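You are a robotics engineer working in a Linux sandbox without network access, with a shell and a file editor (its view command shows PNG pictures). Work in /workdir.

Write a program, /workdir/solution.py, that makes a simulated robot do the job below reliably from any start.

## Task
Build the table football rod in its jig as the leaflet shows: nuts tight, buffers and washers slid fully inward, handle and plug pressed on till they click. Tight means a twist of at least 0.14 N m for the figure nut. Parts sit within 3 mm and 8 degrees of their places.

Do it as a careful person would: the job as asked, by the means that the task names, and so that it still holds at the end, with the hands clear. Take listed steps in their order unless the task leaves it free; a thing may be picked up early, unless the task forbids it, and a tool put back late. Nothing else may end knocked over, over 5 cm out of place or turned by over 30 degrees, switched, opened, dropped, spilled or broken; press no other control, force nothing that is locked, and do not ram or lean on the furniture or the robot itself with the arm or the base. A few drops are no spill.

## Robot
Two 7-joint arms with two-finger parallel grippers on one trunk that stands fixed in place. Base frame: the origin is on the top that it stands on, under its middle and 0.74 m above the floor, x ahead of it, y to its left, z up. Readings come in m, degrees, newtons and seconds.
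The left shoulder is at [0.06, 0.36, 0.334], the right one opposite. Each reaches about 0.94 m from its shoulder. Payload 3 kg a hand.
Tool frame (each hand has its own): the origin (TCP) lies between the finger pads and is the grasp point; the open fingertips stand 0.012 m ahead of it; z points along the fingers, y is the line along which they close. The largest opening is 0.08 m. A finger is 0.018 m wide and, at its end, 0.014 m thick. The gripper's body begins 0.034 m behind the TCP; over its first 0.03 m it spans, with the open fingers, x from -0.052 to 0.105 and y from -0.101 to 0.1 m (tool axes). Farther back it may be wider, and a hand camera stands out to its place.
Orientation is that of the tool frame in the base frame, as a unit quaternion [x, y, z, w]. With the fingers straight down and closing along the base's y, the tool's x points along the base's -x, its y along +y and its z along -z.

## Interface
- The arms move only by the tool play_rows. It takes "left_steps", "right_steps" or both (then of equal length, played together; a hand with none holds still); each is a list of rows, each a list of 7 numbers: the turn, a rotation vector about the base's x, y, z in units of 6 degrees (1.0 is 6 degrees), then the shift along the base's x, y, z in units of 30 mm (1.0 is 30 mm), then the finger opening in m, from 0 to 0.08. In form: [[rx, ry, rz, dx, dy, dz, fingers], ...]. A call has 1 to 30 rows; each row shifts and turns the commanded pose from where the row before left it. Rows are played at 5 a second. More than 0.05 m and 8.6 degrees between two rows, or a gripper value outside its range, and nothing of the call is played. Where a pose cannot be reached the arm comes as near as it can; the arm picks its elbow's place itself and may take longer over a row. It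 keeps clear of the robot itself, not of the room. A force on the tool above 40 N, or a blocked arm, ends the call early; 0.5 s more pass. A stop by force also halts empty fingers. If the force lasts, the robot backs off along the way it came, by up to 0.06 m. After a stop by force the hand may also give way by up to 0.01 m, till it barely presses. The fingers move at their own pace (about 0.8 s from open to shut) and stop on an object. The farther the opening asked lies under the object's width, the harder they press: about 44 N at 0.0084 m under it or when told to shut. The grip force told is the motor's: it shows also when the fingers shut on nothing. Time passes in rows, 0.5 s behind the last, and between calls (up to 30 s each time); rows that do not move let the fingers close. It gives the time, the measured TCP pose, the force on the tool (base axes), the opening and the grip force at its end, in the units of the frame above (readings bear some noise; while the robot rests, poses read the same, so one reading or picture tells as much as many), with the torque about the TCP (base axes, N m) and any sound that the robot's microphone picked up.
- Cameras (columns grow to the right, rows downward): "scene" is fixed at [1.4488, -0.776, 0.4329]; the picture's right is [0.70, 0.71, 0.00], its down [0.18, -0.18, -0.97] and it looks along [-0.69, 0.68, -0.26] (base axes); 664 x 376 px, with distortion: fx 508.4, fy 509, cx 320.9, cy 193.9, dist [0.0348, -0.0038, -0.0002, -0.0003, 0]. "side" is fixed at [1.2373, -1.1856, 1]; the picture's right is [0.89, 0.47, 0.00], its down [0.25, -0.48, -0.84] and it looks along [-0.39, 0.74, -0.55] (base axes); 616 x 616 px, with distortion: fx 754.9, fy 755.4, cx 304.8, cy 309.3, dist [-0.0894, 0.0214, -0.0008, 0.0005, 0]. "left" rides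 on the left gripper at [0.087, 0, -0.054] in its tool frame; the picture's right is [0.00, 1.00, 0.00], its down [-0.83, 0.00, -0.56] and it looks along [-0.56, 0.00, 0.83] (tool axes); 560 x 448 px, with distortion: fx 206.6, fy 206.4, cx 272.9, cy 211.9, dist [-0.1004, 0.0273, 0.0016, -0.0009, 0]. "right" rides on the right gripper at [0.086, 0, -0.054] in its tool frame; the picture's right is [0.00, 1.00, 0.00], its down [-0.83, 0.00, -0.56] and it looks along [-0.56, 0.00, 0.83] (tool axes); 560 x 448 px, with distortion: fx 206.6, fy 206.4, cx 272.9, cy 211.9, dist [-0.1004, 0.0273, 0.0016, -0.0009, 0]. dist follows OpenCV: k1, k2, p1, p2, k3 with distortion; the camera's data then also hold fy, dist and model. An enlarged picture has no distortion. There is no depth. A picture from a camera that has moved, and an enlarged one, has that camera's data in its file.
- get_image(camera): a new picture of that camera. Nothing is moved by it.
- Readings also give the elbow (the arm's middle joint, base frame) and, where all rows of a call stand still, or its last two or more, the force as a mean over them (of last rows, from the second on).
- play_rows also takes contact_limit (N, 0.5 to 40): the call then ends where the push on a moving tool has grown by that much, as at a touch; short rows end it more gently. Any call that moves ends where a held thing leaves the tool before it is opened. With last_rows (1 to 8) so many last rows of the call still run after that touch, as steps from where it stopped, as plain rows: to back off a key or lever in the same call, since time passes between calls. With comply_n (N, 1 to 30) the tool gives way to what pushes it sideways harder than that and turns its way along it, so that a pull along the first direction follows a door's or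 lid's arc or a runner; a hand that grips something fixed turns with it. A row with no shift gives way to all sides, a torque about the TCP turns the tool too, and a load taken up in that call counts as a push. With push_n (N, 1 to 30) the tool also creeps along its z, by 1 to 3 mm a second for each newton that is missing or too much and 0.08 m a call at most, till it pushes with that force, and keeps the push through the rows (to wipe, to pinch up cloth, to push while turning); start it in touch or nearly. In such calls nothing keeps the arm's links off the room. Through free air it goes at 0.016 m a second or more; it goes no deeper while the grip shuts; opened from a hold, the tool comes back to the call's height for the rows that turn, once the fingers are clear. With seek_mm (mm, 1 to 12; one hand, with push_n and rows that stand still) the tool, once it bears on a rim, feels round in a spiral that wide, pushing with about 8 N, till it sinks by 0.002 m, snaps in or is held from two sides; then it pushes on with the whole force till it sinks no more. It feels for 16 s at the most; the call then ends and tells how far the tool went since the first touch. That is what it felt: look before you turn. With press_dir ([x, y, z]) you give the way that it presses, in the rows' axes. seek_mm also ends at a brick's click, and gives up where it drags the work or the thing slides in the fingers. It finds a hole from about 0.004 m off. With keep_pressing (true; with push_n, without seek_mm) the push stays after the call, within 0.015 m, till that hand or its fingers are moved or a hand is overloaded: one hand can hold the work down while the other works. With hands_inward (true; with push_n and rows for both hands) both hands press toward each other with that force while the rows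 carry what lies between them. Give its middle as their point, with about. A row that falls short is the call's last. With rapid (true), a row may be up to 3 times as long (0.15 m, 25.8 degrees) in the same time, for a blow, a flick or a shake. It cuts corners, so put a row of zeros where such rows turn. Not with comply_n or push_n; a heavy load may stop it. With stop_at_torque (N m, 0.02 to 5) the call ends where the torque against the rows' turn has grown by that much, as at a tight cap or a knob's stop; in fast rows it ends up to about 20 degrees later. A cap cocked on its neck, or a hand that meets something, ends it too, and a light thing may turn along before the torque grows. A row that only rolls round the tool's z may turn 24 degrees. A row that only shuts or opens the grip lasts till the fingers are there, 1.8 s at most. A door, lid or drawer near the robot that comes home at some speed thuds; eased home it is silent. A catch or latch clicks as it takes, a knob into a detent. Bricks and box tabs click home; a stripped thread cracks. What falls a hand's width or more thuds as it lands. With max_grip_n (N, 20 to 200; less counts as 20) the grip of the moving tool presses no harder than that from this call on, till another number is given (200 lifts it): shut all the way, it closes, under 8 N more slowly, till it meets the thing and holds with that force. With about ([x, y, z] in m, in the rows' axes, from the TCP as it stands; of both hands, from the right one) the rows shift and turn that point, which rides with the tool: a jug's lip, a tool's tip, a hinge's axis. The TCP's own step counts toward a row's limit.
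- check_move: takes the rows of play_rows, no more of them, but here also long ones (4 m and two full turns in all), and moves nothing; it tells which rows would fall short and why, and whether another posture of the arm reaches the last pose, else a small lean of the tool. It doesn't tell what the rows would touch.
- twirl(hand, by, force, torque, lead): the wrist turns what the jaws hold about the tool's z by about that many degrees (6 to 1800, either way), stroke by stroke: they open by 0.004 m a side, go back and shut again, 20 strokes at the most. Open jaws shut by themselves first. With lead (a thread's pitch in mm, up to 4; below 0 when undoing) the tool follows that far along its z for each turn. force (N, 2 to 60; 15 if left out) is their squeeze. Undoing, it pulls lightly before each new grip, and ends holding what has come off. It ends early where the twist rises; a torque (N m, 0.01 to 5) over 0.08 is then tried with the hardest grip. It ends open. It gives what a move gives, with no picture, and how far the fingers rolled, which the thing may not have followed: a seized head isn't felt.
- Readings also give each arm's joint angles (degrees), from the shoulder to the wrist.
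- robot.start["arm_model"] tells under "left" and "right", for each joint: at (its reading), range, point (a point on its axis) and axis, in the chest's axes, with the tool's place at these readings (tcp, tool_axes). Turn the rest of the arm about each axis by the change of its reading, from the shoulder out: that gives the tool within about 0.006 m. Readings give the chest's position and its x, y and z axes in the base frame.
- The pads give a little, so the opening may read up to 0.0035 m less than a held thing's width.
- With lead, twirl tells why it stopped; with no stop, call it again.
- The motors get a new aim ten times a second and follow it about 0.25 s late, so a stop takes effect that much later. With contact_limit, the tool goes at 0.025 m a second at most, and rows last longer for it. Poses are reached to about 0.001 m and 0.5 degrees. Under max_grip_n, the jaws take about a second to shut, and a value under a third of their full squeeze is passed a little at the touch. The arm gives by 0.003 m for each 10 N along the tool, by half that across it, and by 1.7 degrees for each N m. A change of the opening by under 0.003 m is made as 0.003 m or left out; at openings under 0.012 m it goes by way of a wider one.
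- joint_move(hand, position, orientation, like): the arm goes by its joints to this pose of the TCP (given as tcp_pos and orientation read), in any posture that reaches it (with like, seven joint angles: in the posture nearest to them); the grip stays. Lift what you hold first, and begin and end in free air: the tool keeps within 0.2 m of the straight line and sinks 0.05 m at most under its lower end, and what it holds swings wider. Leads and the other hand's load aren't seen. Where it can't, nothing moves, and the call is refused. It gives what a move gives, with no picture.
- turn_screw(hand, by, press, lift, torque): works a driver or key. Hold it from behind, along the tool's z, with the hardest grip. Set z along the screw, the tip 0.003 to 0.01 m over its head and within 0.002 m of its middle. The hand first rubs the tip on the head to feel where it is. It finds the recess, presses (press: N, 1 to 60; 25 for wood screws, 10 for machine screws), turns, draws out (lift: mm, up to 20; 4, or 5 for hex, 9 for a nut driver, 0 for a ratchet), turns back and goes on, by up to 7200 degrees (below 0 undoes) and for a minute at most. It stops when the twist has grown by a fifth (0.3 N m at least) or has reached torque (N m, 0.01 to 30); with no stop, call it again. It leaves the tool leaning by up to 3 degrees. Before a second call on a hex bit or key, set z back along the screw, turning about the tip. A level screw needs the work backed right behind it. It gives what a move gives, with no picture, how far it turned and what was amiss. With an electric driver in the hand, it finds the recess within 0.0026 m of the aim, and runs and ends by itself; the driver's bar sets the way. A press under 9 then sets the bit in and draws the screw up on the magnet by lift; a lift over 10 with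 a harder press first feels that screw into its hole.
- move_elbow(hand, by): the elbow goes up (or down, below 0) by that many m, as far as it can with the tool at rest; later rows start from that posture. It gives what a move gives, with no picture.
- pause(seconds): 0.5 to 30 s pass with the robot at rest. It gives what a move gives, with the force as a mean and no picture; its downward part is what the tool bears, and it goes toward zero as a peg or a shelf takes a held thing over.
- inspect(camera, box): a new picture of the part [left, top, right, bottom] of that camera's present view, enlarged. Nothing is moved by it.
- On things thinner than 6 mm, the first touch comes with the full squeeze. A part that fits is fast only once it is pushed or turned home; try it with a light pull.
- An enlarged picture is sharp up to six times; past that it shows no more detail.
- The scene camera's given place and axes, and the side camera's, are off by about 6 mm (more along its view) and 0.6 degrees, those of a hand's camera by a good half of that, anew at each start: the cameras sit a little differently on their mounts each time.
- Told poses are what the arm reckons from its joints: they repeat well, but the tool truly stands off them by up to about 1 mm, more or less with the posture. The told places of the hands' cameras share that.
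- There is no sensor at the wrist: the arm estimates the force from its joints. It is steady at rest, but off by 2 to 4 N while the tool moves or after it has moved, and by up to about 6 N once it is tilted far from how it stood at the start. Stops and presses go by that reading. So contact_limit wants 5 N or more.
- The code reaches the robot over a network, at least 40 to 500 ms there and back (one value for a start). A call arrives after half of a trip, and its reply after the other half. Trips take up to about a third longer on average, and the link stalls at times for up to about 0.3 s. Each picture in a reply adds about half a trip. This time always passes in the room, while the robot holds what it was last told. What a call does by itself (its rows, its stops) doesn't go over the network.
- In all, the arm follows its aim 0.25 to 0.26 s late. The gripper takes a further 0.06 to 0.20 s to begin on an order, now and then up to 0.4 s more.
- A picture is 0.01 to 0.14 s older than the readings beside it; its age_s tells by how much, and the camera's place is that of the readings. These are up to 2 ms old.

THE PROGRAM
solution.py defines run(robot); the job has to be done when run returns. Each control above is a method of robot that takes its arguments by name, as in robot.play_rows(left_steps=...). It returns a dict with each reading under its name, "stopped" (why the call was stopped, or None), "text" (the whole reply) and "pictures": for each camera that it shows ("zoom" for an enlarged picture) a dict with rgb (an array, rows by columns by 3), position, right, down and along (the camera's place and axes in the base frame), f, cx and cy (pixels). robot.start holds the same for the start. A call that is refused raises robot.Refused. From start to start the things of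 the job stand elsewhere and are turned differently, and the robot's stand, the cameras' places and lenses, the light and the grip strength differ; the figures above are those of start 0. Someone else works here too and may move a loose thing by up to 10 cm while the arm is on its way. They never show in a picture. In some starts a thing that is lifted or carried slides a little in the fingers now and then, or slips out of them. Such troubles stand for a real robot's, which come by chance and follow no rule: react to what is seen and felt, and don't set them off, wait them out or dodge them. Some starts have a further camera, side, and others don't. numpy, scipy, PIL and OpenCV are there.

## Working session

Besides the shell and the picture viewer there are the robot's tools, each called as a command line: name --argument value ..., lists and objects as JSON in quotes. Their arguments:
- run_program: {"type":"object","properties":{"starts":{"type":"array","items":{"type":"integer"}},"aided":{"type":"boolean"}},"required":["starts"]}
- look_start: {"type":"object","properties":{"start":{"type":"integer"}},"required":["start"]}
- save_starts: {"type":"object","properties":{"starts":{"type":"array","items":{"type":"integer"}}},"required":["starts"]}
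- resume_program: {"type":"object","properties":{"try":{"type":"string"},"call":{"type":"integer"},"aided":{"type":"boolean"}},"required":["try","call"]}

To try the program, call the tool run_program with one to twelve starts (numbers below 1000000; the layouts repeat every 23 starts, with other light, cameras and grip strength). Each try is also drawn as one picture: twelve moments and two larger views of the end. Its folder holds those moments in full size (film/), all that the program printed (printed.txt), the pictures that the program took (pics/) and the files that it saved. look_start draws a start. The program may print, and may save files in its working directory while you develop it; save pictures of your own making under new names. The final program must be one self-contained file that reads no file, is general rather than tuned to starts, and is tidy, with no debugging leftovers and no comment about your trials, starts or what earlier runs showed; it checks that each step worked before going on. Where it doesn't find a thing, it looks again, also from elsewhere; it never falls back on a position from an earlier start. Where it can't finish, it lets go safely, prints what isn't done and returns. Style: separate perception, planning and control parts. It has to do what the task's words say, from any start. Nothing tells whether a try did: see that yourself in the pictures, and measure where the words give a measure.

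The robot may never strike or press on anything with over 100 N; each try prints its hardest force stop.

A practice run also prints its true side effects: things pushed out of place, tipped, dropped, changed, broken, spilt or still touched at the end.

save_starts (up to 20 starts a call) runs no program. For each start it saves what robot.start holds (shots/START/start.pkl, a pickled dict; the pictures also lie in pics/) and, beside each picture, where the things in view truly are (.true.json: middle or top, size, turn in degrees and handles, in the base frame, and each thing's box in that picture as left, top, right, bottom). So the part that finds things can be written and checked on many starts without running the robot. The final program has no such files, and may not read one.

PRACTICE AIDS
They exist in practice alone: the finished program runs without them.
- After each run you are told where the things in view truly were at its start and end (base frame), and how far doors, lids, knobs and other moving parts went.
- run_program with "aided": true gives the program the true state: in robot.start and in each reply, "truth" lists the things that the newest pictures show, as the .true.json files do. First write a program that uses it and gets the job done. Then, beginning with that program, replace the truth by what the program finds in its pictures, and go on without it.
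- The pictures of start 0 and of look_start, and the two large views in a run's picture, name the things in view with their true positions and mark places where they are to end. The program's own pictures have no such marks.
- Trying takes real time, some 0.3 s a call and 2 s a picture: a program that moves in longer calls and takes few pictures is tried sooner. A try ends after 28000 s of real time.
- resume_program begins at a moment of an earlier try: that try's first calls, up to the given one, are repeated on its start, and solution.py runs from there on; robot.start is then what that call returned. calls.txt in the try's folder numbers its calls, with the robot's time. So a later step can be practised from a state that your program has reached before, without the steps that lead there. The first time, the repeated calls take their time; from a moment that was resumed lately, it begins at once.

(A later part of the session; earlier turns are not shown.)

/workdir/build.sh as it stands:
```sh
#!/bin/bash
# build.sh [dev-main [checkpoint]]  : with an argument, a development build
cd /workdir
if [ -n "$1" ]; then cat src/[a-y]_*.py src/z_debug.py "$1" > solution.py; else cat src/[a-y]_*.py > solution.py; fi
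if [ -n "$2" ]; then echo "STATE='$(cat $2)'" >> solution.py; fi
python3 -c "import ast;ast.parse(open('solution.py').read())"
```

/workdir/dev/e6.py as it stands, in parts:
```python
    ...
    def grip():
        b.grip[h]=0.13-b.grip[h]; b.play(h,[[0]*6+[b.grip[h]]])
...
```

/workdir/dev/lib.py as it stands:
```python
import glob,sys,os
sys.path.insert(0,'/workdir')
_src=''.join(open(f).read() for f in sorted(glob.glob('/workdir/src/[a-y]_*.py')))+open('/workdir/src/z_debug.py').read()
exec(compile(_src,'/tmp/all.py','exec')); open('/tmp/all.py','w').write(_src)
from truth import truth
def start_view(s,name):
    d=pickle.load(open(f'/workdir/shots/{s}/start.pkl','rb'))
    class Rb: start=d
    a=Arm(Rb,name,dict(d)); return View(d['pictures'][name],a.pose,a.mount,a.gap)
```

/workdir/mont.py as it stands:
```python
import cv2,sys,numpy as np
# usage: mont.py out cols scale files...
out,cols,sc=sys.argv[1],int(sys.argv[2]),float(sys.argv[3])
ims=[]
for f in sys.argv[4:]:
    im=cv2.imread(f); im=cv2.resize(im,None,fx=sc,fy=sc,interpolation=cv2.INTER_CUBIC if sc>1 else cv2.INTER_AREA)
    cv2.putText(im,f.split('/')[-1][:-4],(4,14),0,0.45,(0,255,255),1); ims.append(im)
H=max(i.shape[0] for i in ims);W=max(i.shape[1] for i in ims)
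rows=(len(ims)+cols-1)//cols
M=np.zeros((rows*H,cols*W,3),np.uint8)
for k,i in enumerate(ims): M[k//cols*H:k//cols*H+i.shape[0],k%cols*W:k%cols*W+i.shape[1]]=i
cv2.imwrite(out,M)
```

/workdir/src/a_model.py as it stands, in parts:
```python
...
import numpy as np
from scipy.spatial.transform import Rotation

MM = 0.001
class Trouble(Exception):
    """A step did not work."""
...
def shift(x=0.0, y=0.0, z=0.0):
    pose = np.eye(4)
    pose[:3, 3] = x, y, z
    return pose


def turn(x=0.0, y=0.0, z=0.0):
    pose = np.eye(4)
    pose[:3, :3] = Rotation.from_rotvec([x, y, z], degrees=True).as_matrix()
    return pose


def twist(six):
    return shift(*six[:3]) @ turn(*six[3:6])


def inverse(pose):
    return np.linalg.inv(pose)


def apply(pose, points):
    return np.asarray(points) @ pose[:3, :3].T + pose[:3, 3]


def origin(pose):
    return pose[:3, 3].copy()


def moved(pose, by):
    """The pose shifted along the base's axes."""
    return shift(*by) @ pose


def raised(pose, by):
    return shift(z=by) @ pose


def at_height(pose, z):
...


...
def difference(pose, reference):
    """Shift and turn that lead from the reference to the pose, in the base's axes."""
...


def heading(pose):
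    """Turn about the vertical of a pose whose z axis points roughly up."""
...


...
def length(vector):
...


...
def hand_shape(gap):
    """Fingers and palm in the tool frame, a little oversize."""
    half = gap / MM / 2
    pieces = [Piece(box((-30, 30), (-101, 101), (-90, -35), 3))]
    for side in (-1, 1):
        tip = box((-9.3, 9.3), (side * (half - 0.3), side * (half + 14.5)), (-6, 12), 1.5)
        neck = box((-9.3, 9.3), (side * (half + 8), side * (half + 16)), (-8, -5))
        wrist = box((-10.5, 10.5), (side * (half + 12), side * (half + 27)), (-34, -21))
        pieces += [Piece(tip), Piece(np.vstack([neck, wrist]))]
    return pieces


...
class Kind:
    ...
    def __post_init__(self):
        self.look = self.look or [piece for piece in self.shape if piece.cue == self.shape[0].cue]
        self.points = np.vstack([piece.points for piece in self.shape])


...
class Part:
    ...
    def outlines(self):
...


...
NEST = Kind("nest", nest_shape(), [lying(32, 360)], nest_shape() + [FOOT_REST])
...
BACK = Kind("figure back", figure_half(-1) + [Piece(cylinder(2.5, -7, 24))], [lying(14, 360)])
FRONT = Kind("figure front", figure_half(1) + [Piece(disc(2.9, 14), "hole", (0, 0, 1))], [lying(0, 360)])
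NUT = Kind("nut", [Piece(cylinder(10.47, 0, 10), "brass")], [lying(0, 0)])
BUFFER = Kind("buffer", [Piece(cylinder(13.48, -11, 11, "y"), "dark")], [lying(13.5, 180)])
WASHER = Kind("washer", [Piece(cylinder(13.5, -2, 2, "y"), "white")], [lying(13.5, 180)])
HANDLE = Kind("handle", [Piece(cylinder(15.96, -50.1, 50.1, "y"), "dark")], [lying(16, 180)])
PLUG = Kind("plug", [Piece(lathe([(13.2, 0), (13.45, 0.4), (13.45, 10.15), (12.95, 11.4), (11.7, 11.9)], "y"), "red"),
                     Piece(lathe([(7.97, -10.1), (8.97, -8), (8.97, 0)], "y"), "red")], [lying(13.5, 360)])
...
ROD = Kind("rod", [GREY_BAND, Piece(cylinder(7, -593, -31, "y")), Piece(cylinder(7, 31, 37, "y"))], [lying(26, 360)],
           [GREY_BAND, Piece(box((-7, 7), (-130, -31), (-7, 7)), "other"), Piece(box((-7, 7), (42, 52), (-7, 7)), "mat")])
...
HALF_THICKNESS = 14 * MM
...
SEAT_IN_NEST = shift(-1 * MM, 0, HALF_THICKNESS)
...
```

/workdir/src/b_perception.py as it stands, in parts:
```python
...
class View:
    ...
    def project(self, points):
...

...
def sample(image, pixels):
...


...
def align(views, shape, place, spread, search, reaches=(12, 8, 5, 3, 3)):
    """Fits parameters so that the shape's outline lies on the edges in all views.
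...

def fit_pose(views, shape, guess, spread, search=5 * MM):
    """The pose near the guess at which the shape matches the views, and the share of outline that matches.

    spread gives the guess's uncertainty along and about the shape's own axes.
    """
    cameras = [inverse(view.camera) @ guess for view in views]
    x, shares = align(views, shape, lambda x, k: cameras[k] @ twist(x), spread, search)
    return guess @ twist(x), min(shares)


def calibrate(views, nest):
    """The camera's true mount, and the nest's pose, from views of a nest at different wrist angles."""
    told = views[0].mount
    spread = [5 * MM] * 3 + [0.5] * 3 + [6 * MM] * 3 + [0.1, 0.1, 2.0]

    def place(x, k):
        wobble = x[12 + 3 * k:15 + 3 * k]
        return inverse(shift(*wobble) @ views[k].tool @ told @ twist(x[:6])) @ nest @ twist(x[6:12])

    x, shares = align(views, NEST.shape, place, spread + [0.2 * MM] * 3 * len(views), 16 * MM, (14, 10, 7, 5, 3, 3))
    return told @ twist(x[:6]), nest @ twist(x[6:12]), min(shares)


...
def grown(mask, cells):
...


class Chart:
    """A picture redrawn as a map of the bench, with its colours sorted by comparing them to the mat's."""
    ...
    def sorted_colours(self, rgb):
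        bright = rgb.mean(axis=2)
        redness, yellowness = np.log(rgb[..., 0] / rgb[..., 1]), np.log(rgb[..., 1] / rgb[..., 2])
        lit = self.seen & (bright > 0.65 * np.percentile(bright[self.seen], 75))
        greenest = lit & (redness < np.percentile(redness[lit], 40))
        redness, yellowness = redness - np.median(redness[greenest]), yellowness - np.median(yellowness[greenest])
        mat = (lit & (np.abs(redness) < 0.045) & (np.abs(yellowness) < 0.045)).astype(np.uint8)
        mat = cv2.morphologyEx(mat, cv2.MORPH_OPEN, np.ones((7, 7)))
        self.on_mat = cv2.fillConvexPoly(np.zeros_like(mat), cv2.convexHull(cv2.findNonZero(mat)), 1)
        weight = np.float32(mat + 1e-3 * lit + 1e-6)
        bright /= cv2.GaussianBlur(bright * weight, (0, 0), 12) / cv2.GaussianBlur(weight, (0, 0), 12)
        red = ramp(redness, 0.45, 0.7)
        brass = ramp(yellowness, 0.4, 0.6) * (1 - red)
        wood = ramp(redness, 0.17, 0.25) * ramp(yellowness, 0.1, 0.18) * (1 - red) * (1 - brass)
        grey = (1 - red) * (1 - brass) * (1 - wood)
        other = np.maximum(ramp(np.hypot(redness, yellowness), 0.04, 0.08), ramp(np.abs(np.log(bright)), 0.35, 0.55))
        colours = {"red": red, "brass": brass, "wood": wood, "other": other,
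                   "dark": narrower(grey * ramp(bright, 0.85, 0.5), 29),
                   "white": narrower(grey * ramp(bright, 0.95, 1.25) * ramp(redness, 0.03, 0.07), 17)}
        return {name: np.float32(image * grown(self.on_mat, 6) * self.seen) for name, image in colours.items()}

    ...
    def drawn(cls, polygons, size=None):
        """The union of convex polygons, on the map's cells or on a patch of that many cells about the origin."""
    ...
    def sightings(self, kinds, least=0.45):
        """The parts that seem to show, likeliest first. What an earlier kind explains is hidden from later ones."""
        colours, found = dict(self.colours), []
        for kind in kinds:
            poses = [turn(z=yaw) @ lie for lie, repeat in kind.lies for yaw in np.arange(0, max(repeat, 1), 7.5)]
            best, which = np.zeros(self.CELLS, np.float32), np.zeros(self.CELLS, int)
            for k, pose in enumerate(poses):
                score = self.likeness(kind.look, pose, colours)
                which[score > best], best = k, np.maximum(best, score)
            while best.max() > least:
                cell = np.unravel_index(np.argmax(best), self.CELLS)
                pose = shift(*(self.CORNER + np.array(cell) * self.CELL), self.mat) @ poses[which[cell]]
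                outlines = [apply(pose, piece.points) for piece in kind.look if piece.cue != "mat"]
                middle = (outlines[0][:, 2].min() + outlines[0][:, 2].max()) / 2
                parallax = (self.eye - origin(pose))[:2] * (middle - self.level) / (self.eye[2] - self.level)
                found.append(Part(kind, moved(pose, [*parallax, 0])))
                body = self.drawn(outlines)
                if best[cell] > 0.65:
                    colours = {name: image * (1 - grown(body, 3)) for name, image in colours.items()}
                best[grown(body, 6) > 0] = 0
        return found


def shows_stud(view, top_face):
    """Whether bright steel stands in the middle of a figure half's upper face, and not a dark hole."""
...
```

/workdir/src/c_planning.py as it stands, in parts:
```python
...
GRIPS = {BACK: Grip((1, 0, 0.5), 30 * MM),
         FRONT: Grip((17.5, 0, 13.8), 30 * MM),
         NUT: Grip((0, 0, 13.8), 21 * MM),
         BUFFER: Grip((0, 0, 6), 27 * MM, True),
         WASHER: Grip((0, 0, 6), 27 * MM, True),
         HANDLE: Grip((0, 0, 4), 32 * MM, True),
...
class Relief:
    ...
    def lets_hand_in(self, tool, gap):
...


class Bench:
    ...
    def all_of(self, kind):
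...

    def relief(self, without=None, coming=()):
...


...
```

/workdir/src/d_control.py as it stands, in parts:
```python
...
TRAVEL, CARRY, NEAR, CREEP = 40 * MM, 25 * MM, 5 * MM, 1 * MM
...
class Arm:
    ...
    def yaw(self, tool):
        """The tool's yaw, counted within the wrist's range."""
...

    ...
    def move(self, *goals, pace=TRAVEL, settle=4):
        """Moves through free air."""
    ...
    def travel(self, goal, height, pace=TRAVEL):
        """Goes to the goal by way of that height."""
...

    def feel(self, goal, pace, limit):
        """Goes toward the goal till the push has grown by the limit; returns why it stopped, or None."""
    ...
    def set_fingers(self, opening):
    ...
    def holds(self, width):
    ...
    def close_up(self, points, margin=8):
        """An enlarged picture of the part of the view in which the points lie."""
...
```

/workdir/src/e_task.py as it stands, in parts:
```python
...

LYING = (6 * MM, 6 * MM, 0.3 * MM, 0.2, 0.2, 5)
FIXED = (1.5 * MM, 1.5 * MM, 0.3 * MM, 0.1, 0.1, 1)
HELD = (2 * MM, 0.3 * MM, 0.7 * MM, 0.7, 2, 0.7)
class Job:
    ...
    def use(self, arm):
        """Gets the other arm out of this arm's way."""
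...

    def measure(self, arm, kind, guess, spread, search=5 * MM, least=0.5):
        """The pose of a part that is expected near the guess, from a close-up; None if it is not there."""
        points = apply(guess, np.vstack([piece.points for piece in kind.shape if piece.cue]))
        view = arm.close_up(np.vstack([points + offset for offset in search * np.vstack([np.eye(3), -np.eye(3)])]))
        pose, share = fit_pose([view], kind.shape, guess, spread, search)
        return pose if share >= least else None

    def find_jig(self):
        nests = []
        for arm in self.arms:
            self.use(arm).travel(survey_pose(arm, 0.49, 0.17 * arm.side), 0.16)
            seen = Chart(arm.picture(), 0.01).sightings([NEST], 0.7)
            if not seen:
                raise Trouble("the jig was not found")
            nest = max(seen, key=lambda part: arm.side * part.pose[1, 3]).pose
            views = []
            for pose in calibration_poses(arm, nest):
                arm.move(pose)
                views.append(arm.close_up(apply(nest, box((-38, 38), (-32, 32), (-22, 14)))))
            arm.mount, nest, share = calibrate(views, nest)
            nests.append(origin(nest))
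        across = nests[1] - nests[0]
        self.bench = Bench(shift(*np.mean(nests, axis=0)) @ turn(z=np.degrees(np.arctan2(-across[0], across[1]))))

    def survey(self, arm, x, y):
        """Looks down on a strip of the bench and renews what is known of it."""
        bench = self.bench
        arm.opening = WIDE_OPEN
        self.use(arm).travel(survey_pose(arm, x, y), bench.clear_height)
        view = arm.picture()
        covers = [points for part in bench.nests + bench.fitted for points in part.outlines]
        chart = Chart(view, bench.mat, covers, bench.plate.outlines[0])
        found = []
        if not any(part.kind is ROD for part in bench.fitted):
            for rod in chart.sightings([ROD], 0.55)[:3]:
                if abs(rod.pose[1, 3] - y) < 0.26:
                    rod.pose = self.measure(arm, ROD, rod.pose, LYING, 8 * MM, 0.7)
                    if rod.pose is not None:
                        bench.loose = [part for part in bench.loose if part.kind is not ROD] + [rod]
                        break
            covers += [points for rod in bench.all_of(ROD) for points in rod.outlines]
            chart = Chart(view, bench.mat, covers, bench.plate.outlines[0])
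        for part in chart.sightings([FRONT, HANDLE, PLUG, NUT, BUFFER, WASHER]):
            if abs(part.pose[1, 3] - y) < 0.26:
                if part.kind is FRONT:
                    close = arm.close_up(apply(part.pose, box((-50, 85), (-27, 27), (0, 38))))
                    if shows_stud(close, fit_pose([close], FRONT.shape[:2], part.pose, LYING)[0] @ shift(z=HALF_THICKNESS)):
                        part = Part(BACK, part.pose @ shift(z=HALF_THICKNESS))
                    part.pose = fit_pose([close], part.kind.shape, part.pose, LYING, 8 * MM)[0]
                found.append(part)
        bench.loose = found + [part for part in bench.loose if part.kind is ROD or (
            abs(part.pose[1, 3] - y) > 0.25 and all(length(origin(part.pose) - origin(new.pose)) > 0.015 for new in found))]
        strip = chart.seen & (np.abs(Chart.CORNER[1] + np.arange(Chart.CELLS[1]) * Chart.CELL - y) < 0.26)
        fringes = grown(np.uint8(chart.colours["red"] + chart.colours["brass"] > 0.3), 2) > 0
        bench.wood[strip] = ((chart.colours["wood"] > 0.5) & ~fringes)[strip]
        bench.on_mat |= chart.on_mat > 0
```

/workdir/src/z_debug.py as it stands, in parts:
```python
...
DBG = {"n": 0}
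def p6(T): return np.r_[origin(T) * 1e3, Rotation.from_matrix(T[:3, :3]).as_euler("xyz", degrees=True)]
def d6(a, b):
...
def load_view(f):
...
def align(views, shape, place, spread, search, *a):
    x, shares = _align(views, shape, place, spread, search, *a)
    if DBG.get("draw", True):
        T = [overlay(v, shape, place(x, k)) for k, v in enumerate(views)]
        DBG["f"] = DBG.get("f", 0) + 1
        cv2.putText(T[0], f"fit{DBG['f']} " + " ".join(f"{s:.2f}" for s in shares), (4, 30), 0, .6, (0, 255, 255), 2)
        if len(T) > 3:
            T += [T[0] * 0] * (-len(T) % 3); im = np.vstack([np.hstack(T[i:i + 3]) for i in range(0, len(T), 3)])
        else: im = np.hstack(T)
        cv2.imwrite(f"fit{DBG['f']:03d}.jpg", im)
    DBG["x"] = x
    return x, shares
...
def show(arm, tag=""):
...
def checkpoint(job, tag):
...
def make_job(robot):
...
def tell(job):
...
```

run_program --starts '[2]'

```text
start 2: the program ran to its end; ended at 101 s after 52 calls; force stops 0; side effects: none; picture: runs/015_start2/film.png
truly, at the start (base frame, m): figure back middle [0.62, -0.225, 0.028], turned 90.0 degrees; figure front middle [0.392, 0.295, 0.016], turned 11.0 degrees; figure back middle [0.62, -0.155, 0.028], turned 90.0 degrees; figure front middle [0.657, 0.286, 0.016], turned 139.0 degrees; figure back middle [0.62, -0.085, 0.028], turned 90.0 degrees; figure front middle [0.516, 0.288, 0.016], turned 8.0 degrees; football rod middle [0.361, 0.065, 0.035], turned 180.0 degrees; rod buffer middle [0.651, -0.315, 0.022], turned 180.0 degrees; rod washer middle [0.578, -0.315, 0.022], turned 0.0 degrees; rod buffer middle [0.581, 0.445, 0.022], turned 180.0 degrees; rod washer middle [0.578, 0.375, 0.022], turned 0.0 degrees; figure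 nut middle [0.66, 0.01, 0.014], turned 90.0 degrees; figure nut middle [0.66, 0.06, 0.014], turned 90.0 degrees; figure nut middle [0.66, 0.11, 0.014], turned 90.0 degrees; rod handle middle [0.651, 0.43, 0.025], turned 180.0 degrees; handle plug middle [0.596, 0.081, 0.022], turned -124.0 degrees
truly, at the end (base frame, m): figure back middle [0.62, -0.225, 0.028], turned 90.0 degrees; figure front middle [0.392, 0.295, 0.016], turned 11.0 degrees; figure back middle [0.62, -0.155, 0.028], turned 90.0 degrees; figure front middle [0.657, 0.286, 0.016], turned 139.0 degrees; figure back middle [0.62, -0.085, 0.028], turned 90.0 degrees; figure front middle [0.516, 0.288, 0.016], turned 8.0 degrees; football rod middle [0.361, 0.065, 0.035], turned 180.0 degrees; rod buffer middle [0.651, -0.315, 0.022], turned 180.0 degrees; rod washer middle [0.578, -0.315, 0.022], turned 0.0 degrees; rod buffer middle [0.581, 0.445, 0.022], turned 180.0 degrees; rod washer middle [0.578, 0.375, 0.022], turned 0.0 degrees; figure nut middle [0.66, 0.01, 0.014], turned 90.0 degrees; figure nut middle [0.66, 0.06, 0.014], turned 90.0 degrees; figure nut middle [0.66, 0.11, 0.014], turned 90.0 degrees; rod handle middle [0.651, 0.43, 0.025], turned 180.0 degrees; handle plug middle [0.596, 0.081, 0.022], turned -124.0 degrees
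jig [455.92  -4.72  40.98   0.     0.     0.02]
e back 602.1,-154.0,-0; e back 602.1,-224.3,-0; e back 602.1,-83.7,-0; nut 659.6,10.3,0; nut 659.6,61.4,0; buffer 649.2,-313.4,165; buffer 671.1,-84.5,135; buffer 671.1,-154.2,135; buffer 671.1,-223.8,135; washer 577.6,-319.4,0;  front 645.5,273.7,49;  front 513.5,305.5,-82;  front 388.5,312.2,-79; e back 603.3,79.6,-47; handle 648.0,431.7,0; plug 595.5,84.8,105; nut 657.6,111.0,0; buffer 577.6,445.1,90; buffer 687.1,323.7,135; buffer 707.0,480.9,135; washer 577.6,379.4,0; washer 699.0,486.9,90; rod 360.4,344.5,0
CHECKPOINT survey call 52 t 95.3
```

```bash
cd /workdir; python3 - <<'E'
s=open('src/b_perception.py').read()
old=s[s.index('def fit_pose'):s.index('def calibrate')]
new='''def fit_pose(views, shape, guess, spread, search=5 * MM, axes=np.eye(4)):
    """The pose near the guess at which the shape matches the views, and the share of outline that matches.

    spread gives the guess's uncertainty along and about the axes, by default those of the base.
    """
    frame = moved(axes, origin(guess) - origin(axes))
    cameras, within = [inverse(view.camera) @ frame for view in views], inverse(frame) @ guess
    x, shares = align(views, shape, lambda x, k: cameras[k] @ twist(x) @ within, spread, search)
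    return frame @ twist(x) @ within, min(shares)


'''
s=s.replace(old,new)
s=s.replace('''                body = self.drawn(outlines)
                if best[cell] > 0.65:
''','''                body = self.drawn(outlines + Part(kind, pose).outlines)
                if best[cell] > 0.7:
''')
s=s.replace("np.float32(image * grown(self.on_mat, 6) * self.seen)","np.float32(image * grown(self.on_mat, 3) * self.seen)")
s+='''

def groove_depth(view, handle):
    """How clearly the handle's two grooves show where they belong, toward its +y end."""
    along, around = np.meshgrid(np.arange(0, 48, 0.25), np.radians(np.arange(-25, 26, 5)))
    eye = apply(inverse(handle), origin(view.camera))
    around += np.arctan2(eye[0], eye[2])
    points = np.stack([16 * np.sin(around), along, 16 * np.cos(around)], axis=-1) * MM
    pixels = view.project(apply(handle, points.reshape(-1, 3))).reshape(*along.shape, 2)
    profile = sample(view.rgb.mean(axis=2, dtype=np.float32), pixels).mean(axis=0)
    dips = median_filter(profile, 17, mode="nearest") - profile
    return sum(dips[np.abs(along[0] - groove) < 2.5].max() for groove in (10, 38))


def lying_spread(kind):
    tilt = 3.0 if kind is PLUG else 0.2
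    return 6 * MM, 6 * MM, 0.3 * MM, tilt, tilt, 8.0


def recognised(view, seen, mat):
    """The part that a close-up shows where one was seen from afar, or None."""
    kind, fits = seen.kind, []
    for lie, repeat in kind.lies:
        yaws = [heading(seen.pose)] if np.ptp(kind.points, axis=0).max() > 0.05 else range(0, max(repeat, 1), 30)
        fits += [fit_pose([view], kind.shape, shift(*origin(seen.pose)[:2], mat) @ turn(z=yaw) @ lie,
                          lying_spread(kind), 9 * MM) for yaw in yaws]
    pose, share = max(fits, key=lambda fit: fit[1])
    if kind is FRONT and shows_stud(view, pose @ shift(z=HALF_THICKNESS)):
        kind = BACK
        pose, share = fit_pose([view], kind.shape, pose @ shift(z=HALF_THICKNESS), lying_spread(kind))
    if kind is HANDLE:
        pose = max(pose, pose @ turn(z=180), key=lambda handle: groove_depth(view, handle))
    return Part(kind, pose) if share > 0.55 else None
'''
open('src/b_perception.py','w').write(s)
s=open('src/a_model.py').read()
s=s.replace("from scipy.spatial","from scipy.ndimage import median_filter\nfrom scipy.spatial")
s=s.replace("self.points = np.vstack([piece.points for piece in self.shape])","self.points = np.vstack([piece.points for piece in self.shape if piece.cue] or [self.shape[0].points])")
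open('src/a_model.py','w').write(s)
s=open('src/c_planning.py').read()
s+='''

def camera_over(arm, tool, target, height):
    """The tool moved to that height and so that its camera looks almost straight down on the target."""
    spot = apply(tool, origin(arm.mount) * (0.88, 0, 0))
    return at_height(moved(tool, target - spot), height)


def way_in(relief, arm, grip, pose, later=None):
    """The best (tool pose, opening) for the grip on a part, or None if the hand does not fit in.

    later is the pose that the part is to get, for which the wrist must have room too.
    """
    def strain(tool):
        tools = [tool] if later is None else [tool, later @ inverse(pose) @ tool]
        return max(abs(arm.yaw(each) + 55 * arm.side) for each in tools)

    for tool in sorted(grip.tools(pose), key=strain):
        for play in (14 * MM, 10 * MM, 6 * MM):
            if strain(tool) < 152 and relief.lets_hand_in(tool, grip.width + play + 2 * MM):
                return tool, grip.width + play
    return None
'''
open('src/c_planning.py','w').write(s)
s=open('src/e_task.py').read()
s=s.replace("LYING = (6 * MM, 6 * MM, 0.3 * MM, 0.2, 0.2, 5)\n","")
old=s[s.index('    def measure('):s.index('    def find_jig')]
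new='''    def close_up(self, arm, kind, pose, margin):
        points = apply(pose, kind.points)
        return arm.close_up(np.vstack([points + offset for offset in margin * np.vstack([np.eye(3), -np.eye(3)])]))

    def measure(self, arm, kind, guess, spread, search=5 * MM, axes=np.eye(4)):
        """The pose of a part that is expected near the guess, from a close-up."""
        view = self.close_up(arm, kind, guess, search)
        pose, share = fit_pose([view], kind.shape, guess, spread, search, axes)
        if share < 0.5:
            raise Trouble(f"the {kind.name} is not where it was expected")
        return pose

    def in_hand(self, arm, kind, held):
        """The pose in the tool frame of the part that the arm holds."""
        return inverse(arm.pose) @ self.measure(arm, kind, arm.pose @ held, HELD, axes=arm.pose)

'''
s=s.replace(old,new)
old=s[s.index('        found = []\n        if not any'):s.index('        bench.loose = found')]
new='''
        def parts_seen(kinds):
            for seen in chart.sightings(kinds):
                if abs(seen.pose[1, 3] - y) < 0.26:
                    part = recognised(self.close_up(arm, seen.kind, seen.pose, 14 * MM), seen, bench.mat)
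                    if part:
                        yield part

        if not any(part.kind is ROD for part in bench.fitted):
            for rod in itertools.islice(parts_seen([ROD]), 1):
                bench.loose = [part for part in bench.loose if part.kind is not ROD] + [rod]
            covers += [points for rod in bench.all_of(ROD) for points in rod.outlines]
            chart = Chart(view, bench.mat, covers, bench.plate.outlines[0])
        found = list(parts_seen([FRONT, HANDLE, PLUG, NUT, BUFFER, WASHER]))
'''
s=s.replace(old,new)
s+='''
    # ---- handling ----

    def take(self, arm, part, grip, later=None):
        """Grips a loose part and lifts it off; returns its pose in the tool frame."""
        bench, kind = self.bench, part.kind
        tool, arm.opening = way_in(bench.relief(without=part), arm, grip, part.pose, later)
        self.use(arm).travel(at_height(tool, bench.mat + 55 * MM), bench.clear_height)
        part.pose = self.measure(arm, kind, part.pose, lying_spread(kind), 8 * MM)
        tool = min(grip.tools(part.pose), key=lambda each: length(difference(each, tool)[3:]))
        arm.move(at_height(tool, bench.mat + 48 * MM), pace=NEAR, settle=0)
        if arm.feel(tool, 3 * MM, 8):
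            raise Trouble(f"the fingers met something on the way to the {kind.name}")
        arm.set_fingers(grip.width - 10 * MM)
        if not arm.holds(grip.width):
            raise Trouble(f"the fingers missed the {kind.name}")
        bench.loose.remove(part)
        held = inverse(tool) @ part.pose
        arm.move(raised(tool, 15 * MM), pace=3 * MM, settle=0)
        return held

    def place_back(self, k):
        bench = self.bench
        part = min(bench.all_of(BACK), key=lambda part: part.pose[1, 3])
        arm = self.right
        held = self.take(arm, part, GRIPS[BACK], bench.seat(k))
        arm.travel(camera_over(arm, bench.seat(k) @ inverse(held), origin(bench.seat(k)), bench.clear_height),
                   bench.clear_height, CARRY)
        seat = self.measure(arm, NEST, bench.nests[k].pose, FIXED) @ SEAT_IN_NEST
        held = self.in_hand(arm, BACK, held)
        tool = seat @ inverse(held)
        print("seat", d6(seat, bench.seat(k)), "held", p6(held))
        arm.travel(raised(tool, 12 * MM), tool[2, 3] + 25 * MM, CARRY)
        show(arm)
        arm.feel(raised(tool, -0.7 * MM), 1.5 * MM, 7)
        show(arm); print(d6(arm.pose, tool))
        arm.set_fingers(40 * MM)
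        show(arm)
        arm.move(raised(tool, 35 * MM), pace=2 * NEAR)
        pose = self.measure(arm, BACK, seat, (2 * MM, 2 * MM, 2 * MM, 2, 2, 2))
        print("placed", d6(pose, seat))
        bench.fitted.append(Part(BACK, seat))
'''
open('src/e_task.py','w').write(s)
s=open('src/z_debug.py').read()
s=s.replace('''    if DBG.get("draw", True):''','''    DBG["share"] = shares
    if DBG.get("draw", True):''')
s+='''
_rec = recognised
def recognised(view, seen, mat):
    DBG["draw"] = False; p = _rec(view, seen, mat); DBG["draw"] = True
    q = p or seen; sh = fit_pose([view], q.kind.shape, q.pose, [1e-4] * 3 + [.01] * 3, 0)[1]
    if p is None or sh < .7: print("  candidate", seen.kind.name, p6(seen.pose)[:2], "->", p and p.kind.name, round(sh, 2), "fit", DBG["f"])
    return p
'''
open('src/z_debug.py','w').write(s)
E
cat > dev/t2.py <<'E'
def run(robot):
    j=make_job(robot); j.find_jig(); checkpoint(j,'jig')
    j.survey(j.left,.49,.25); j.survey(j.right,.49,-.19); tell(j)
    checkpoint(j,'survey')
    for k in range(3): j.place_back(k)
    checkpoint(j,'backs')
E
./build.sh dev/t2.py
```

```text
(no output)
```

run_program --starts '[2]'

```text
start 2: the program ran to its end; ended at 191 s after 109 calls; force stops 0; side effects: none; picture: runs/016_start2/film.png
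truly, at the start (base frame, m): figure back middle [0.62, -0.225, 0.028], turned 90.0 degrees; figure front middle [0.392, 0.295, 0.016], turned 11.0 degrees; figure back middle [0.62, -0.155, 0.028], turned 90.0 degrees; figure front middle [0.657, 0.286, 0.016], turned 139.0 degrees; figure back middle [0.62, -0.085, 0.028], turned 90.0 degrees; figure front middle [0.516, 0.288, 0.016], turned 8.0 degrees; football rod middle [0.361, 0.065, 0.035], turned 180.0 degrees; rod buffer middle [0.651, -0.315, 0.022], turned 180.0 degrees; rod washer middle [0.578, -0.315, 0.022], turned 0.0 degrees; rod buffer middle [0.581, 0.445, 0.022], turned 180.0 degrees; rod washer middle [0.578, 0.375, 0.022], turned 0.0 degrees; figure nut middle [0.66, 0.01, 0.014], turned 90.0 degrees; figure nut middle [0.66, 0.06, 0.014], turned 90.0 degrees; figure nut middle [0.66, 0.11, 0.014], turned 90.0 degrees; rod handle middle [0.651, 0.43, 0.025], turned 180.0 degrees; handle plug middle [0.596, 0.081, 0.022], turned -124.0 degrees
truly, at the end (base frame, m): figure back middle [0.473, -0.155, 0.06], turned 90.0 degrees; figure front middle [0.392, 0.295, 0.016], turned 11.0 degrees; figure back middle [0.473, -0.005, 0.06], turned 90.0 degrees; figure front middle [0.657, 0.286, 0.016], turned 139.0 degrees; figure back middle [0.472, 0.145, 0.06], turned 90.0 degrees; figure front middle [0.516, 0.288, 0.016], turned 8.0 degrees; football rod middle [0.361, 0.065, 0.035], turned 180.0 degrees; rod buffer middle [0.651, -0.315, 0.022], turned 180.0 degrees; rod washer middle [0.578, -0.315, 0.022], turned 0.0 degrees; rod buffer middle [0.581, 0.445, 0.022], turned 180.0 degrees; rod washer middle [0.578, 0.375, 0.022], turned 0.0 degrees; figure nut middle [0.66, 0.01, 0.014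], turned 90.0 degrees; figure nut middle [0.66, 0.06, 0.014], turned 90.0 degrees; figure nut middle [0.66, 0.11, 0.014], turned 90.0 degrees; rod handle middle [0.651, 0.43, 0.025], turned 180.0 degrees; handle plug middle [0.596, 0.081, 0.022], turned -125.0 degrees
w lies on the row's line, as far along as the tool got
 right t 130.4 [ 456.5 -154.5   55.8] err [0. 0. 0. 0. 0. 0.] F [-0.7 -0.4  0.4] T [0.09, 0.07, 0.22] gap 0.0295 26.6 stop stopped in row 10 (right hand): the force on the tool changed by as much as was asked; the commanded pose now lies on the row's line, as far along as the tool got ["stopped in row 10 (right hand): the force on the tool changed by as much as was asked; the commanded pose now lies on the row's line, as far along as the tool got"]
[ 0.42  0.11  0.14 -0.    0.17  0.03]
 right t 132.0 [ 456.5 -154.5   55.7] err [ 0.   0.  -0.1  0.   0.   0. ] F [-0.3 -0.2  0.1] T [0.07, 0.07, 0.23] gap 0.0396 0.1 stop None []
placed [ 0.13  0.25  0.37  0.02  0.26 -0.02]
seat [-0.11 -0.03  0.14  0.    0.    0.08] held [   1.83   -0.05    0.5   179.99   -0.04 -179.9 ]
 right t 154.6 [456.5  -4.7  67.7] err [-0.15  0.   -0.13 -0.    0.2  -0.14] F [-0.6 -0.4  0.6] T [-0.01, -0.01, 0.16] gap 0.0293 27.4 stop None []
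   [92 play_rows t=157.6] stopped in row 11 (right hand): the force on the tool changed by as much as was asked; the commanded pose now lies on the row's line, as far along as the tool got
 right t 157.6 [456.9  -4.9  55.9] err [ 0.  0.  0.  0. -0.  0.] F [-0.2 -0.4  2.2] T [0.01, 0.15, 0.16] gap 0.0293 26.9 stop stopped in row 11 (right hand): the force on the tool changed by as much as was asked; the commanded pose now lies on the row's line, as far along as the tool got ["stopped in row 11 (right hand): the force on the tool changed by as much as was asked; the commanded pose now lies on the row's line, as far along as the tool got"]
[ 0.22 -0.18  0.05 -0.01  0.27 -0.19]
 right t 159.2 [456.9  -4.9  55.8] err [ 0.   0.  -0.1  0.  -0.   0. ] F [ 0.1 -0.5  2. ] T [0.0, 0.16, 0.15] gap 0.0403 0.1 stop None []
placed [-0.24 -0.04  0.53 -0.08  0.35 -0.16]
seat [-0.27 -0.11  0.12  0.    0.   -0.01] held [   1.51   -0.1     0.3   179.97   -0.15 -179.84]
 right t 182.9 [456.4 145.4  67.6] err [ 0.17  0.12  0.01  0.06  0.11 -0.04] F [-1.2 -1.1  0.4] T [0.09, -0.17, 0.15] gap 0.0295 25.6 stop None []
 right t 186.0 [456.2 145.4  55.7] err [-0.03  0.12  0.81  0.08  0.15 -0.05] F [-1.3  0.   2.7] T [0.1, -0.16, 0.07] gap 0.0295 25.9 stop None []
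[ 0.01  0.16  0.06  0.08  0.15 -0.05]
 right t 187.6 [456.3 145.5  54.8] err [ 0.07  0.22 -0.09  0.08  0.15 -0.05] F [-0.8  0.1  0.6] T [-0.02, -0.11, 0.09] gap 0.0405 0.0 stop None []
placed [-0.31  0.17  0.34  0.05  0.37 -0.22]
CHECKPOINT backs call 109 t 190.1
```

```bash
cd /workdir; R=runs/016_start2; head -12 $R/printed.txt | cut -c1-600; ls $R/fit*.jpg | wc -l; python3 mont.py m.png 5 0.68 $(ls $R/fit*.jpg | sed -n '3,14p;16,28p' | head -20)
```

```text
CHECKPOINT jig call 38 t 75.5
  candidate figure front [595.63  81.41] -> None 0.04 fit 7
  candidate washer [701.  482.9] -> None 0.07 fit 15
  candidate rod [371.46  41.38] -> None 0.26 fit 16
  candidate rod [371.46 -96.28] -> None 0.19 fit 17
  candidate rod [371.46 -21.72] -> None 0.24 fit 18
  candidate rod [660.17 -73.34] -> None 0.08 fit 19
jig [455.97  -4.75  41.21   0.     0.     0.01]
e back 602.6,-154.3,-0; e back 602.5,-224.5,-0; e back 602.5,-84.1,-0; nut 660.8,61.4,1; nut 660.8,11.3,-0; buffer 651.6,-314.5,0; washer 578.8,-314.5,-0;  front 646.2,272.8,49;  front 514.1,304.8,-82;  front 389.1,311.9,-79; handle 650.9,429.7,-0; plug 595.8,79.6,1; nut 660.1,109.6,-0; buffer 581.3,444.8,-0; washer 578.5,374.8,-0; rod 361.0,346.4,-0
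CHECKPOINT survey call 67 t 98.8
seat [-0.09  0.1  -0.02  0.    0.    0.03] held [   1.18   -0.05    0.47  180.     -0.06 -179.96]
 right t 127.4 [ 456.3 -154.6   67.7] err [ 0.16 -0.01  0.02  0.    0.15  0.03] F [-1.2 -1.  -0.5] T [0.14, 0.01, 0.23] gap 0.0295 26.2 stop None []
38
```

View /workdir/m.png

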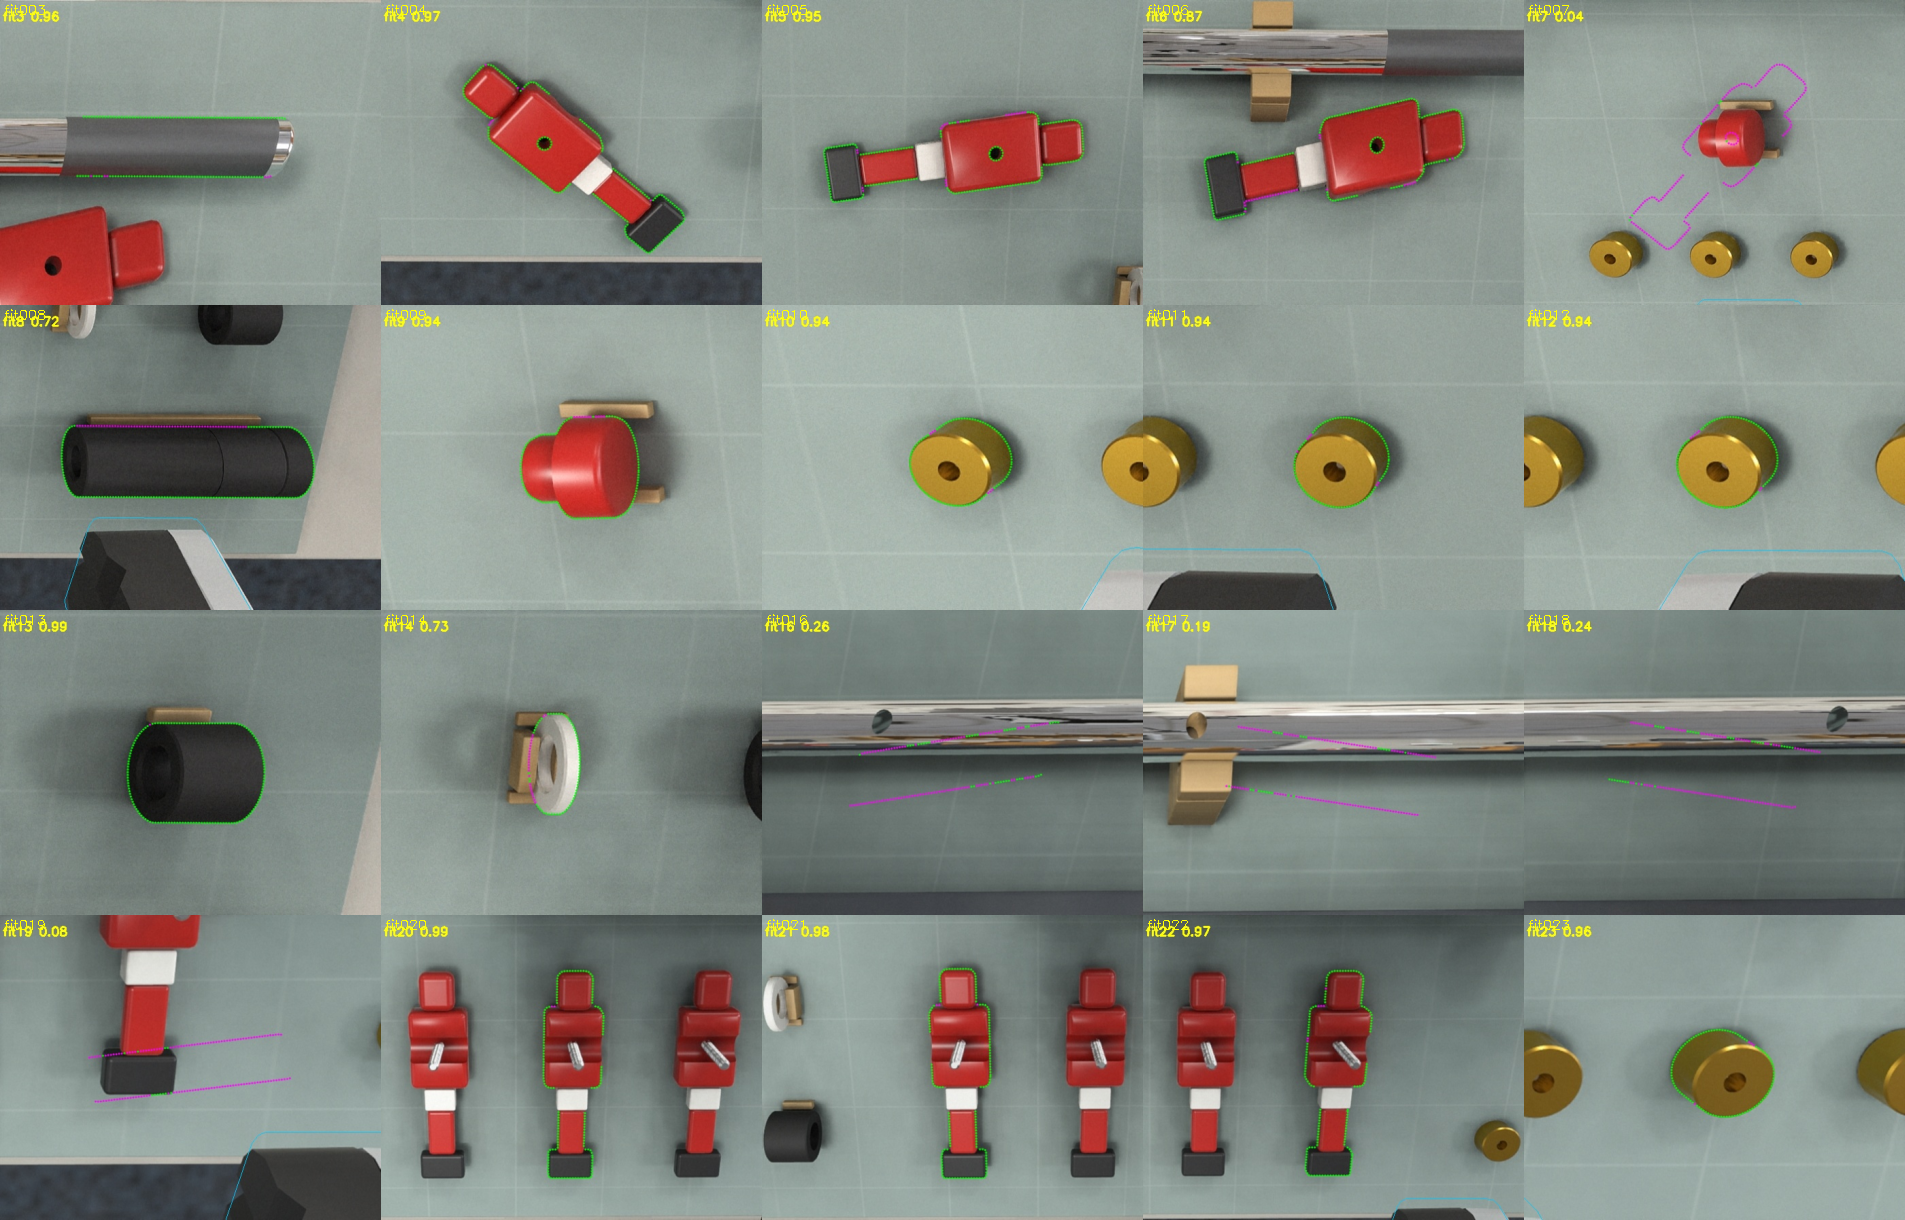

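```bash
cd /workdir; sed -i 's/side \* (half + 14.5)), (-6, 12), 1.5)/side * (half + 14.5)), (-6, 10.5), 1.5)/' src/a_model.py
cat >> src/b_perception.py <<'E'


def cross_hole(view, guess, reach=7):
    """The pose of a cross hole of the rod, with y along the rod and z along the hole; None if none shows.

    Chrome mirrors the room in streaks along the rod. The streaks tell where the rod is, and
    the hole's rim is the one thing that cuts across them. reach is in millimetres.
    """
    def colours(pose, points):
        pixels = view.project(apply(pose, points.reshape(-1, 3) * MM)).reshape(*points.shape[:2], 2)
        return cv2.GaussianBlur(sample(view.rgb, pixels).astype(np.float32), (0, 0), 1.2)

    step = 0.1
    eye = apply(inverse(guess), origin(view.camera))
    facing = guess @ turn(y=np.degrees(np.arctan2(eye[0], eye[2])))
    along = np.arange(-reach - 5, reach + 5, step)
    x, y = np.meshgrid(np.arange(-reach - 10, reach + 10, step), along)
    change = np.linalg.norm(np.gradient(colours(facing, np.stack([x, y, 0 * x], axis=-1)), axis=1), axis=2)
    streaks = np.tanh(np.median(change, axis=0) / 1.5)
    inside = np.abs(np.arange(-90, 91)) * step < 7.2
    across = x[0, 90 + np.argmax(np.convolve(streaks, np.where(inside, 0.5, -1.0), "valid"))]
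    facing = facing @ shift(across * MM)

    angle, y = np.meshgrid(np.radians(np.arange(-72, 72, np.degrees(step / 7))), along)
    skin = colours(facing, np.stack([7 * np.sin(angle), y, 7 * np.cos(angle)], axis=-1))
    cuts = np.tanh(np.linalg.norm(np.gradient(skin, axis=0), axis=2) / 4)
    u, v = np.meshgrid(*[np.arange(-38, 39) * step] * 2)
    radius = np.hypot(7 * np.sin(u / 7), v) + 1e-9
    rim, beyond = (np.exp(-((radius - r) / 0.15) ** 2) * np.abs(v) / radius for r in (2.9, 3.5))
    score = cv2.filter2D(cuts, -1, np.float32(rim / rim.sum() - beyond / beyond.sum()))[38:-38, 38:-38]
    best = np.array(np.unravel_index(np.argmax(score), score.shape)) + 38
    DBG["hole"] = (skin, cuts, best, score.max(), streaks, across)
    if score.max() < 0.25:
        return None
    return facing @ shift(y=y[tuple(best)] * MM) @ turn(y=np.degrees(angle[tuple(best)]))
E
cat > dev/hole.py <<'E'
from lib import *
ims=[]
L=[('013_start0/v012',-.155),('013_start0/v026',.145)]
for f in sorted(glob.glob('/workdir/runs/016_start2/v0*right_zoom.pkl')):
    v=load_view(f)
    for y in(-.155,-.005,.145):
        q=v.project(np.array([[.361,y,.042]]))[0]
        if (q>60).all() and (q<v.size-60).all() and v.focal[0]>600: L.append(('016_start2/'+os.path.basename(f)[:4],y))
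for f,y in L:
    v=load_view(glob.glob(f'/workdir/runs/{f}*')[0]); h=cross_hole(v,shift(.362,y+.002,.035)); skin,cuts,best,sc,st,ac=DBG['hole']
    print(f,None if h is None else p6(h),round(sc,2))
    im=np.hstack([skin[:,:,::-1],cuts[...,None].repeat(3,2)*255]).astype(np.uint8).copy(); cv2.circle(im,tuple(map(int,best[::-1])),29,(0,255,0),1)
    pl=np.zeros((100,im.shape[1],3),np.uint8); cv2.polylines(pl,[np.c_[np.arange(len(st)),99-st*95].astype(np.int32)],False,(255,255,255))
    for e in(-70,70): cv2.line(pl,(int(170+ac*10+e),0),(int(170+ac*10+e),99),(0,255,0))
    ims.append(np.vstack([im,pl]))
cv2.imwrite('/workdir/m.png',np.hstack(ims))
E
python3 dev/hole.py
```

```text
013_start0/v012 None 0.22
013_start0/v026 None 0.14
016_start2/v034 None 0.09
016_start2/v036 None 0.11
```

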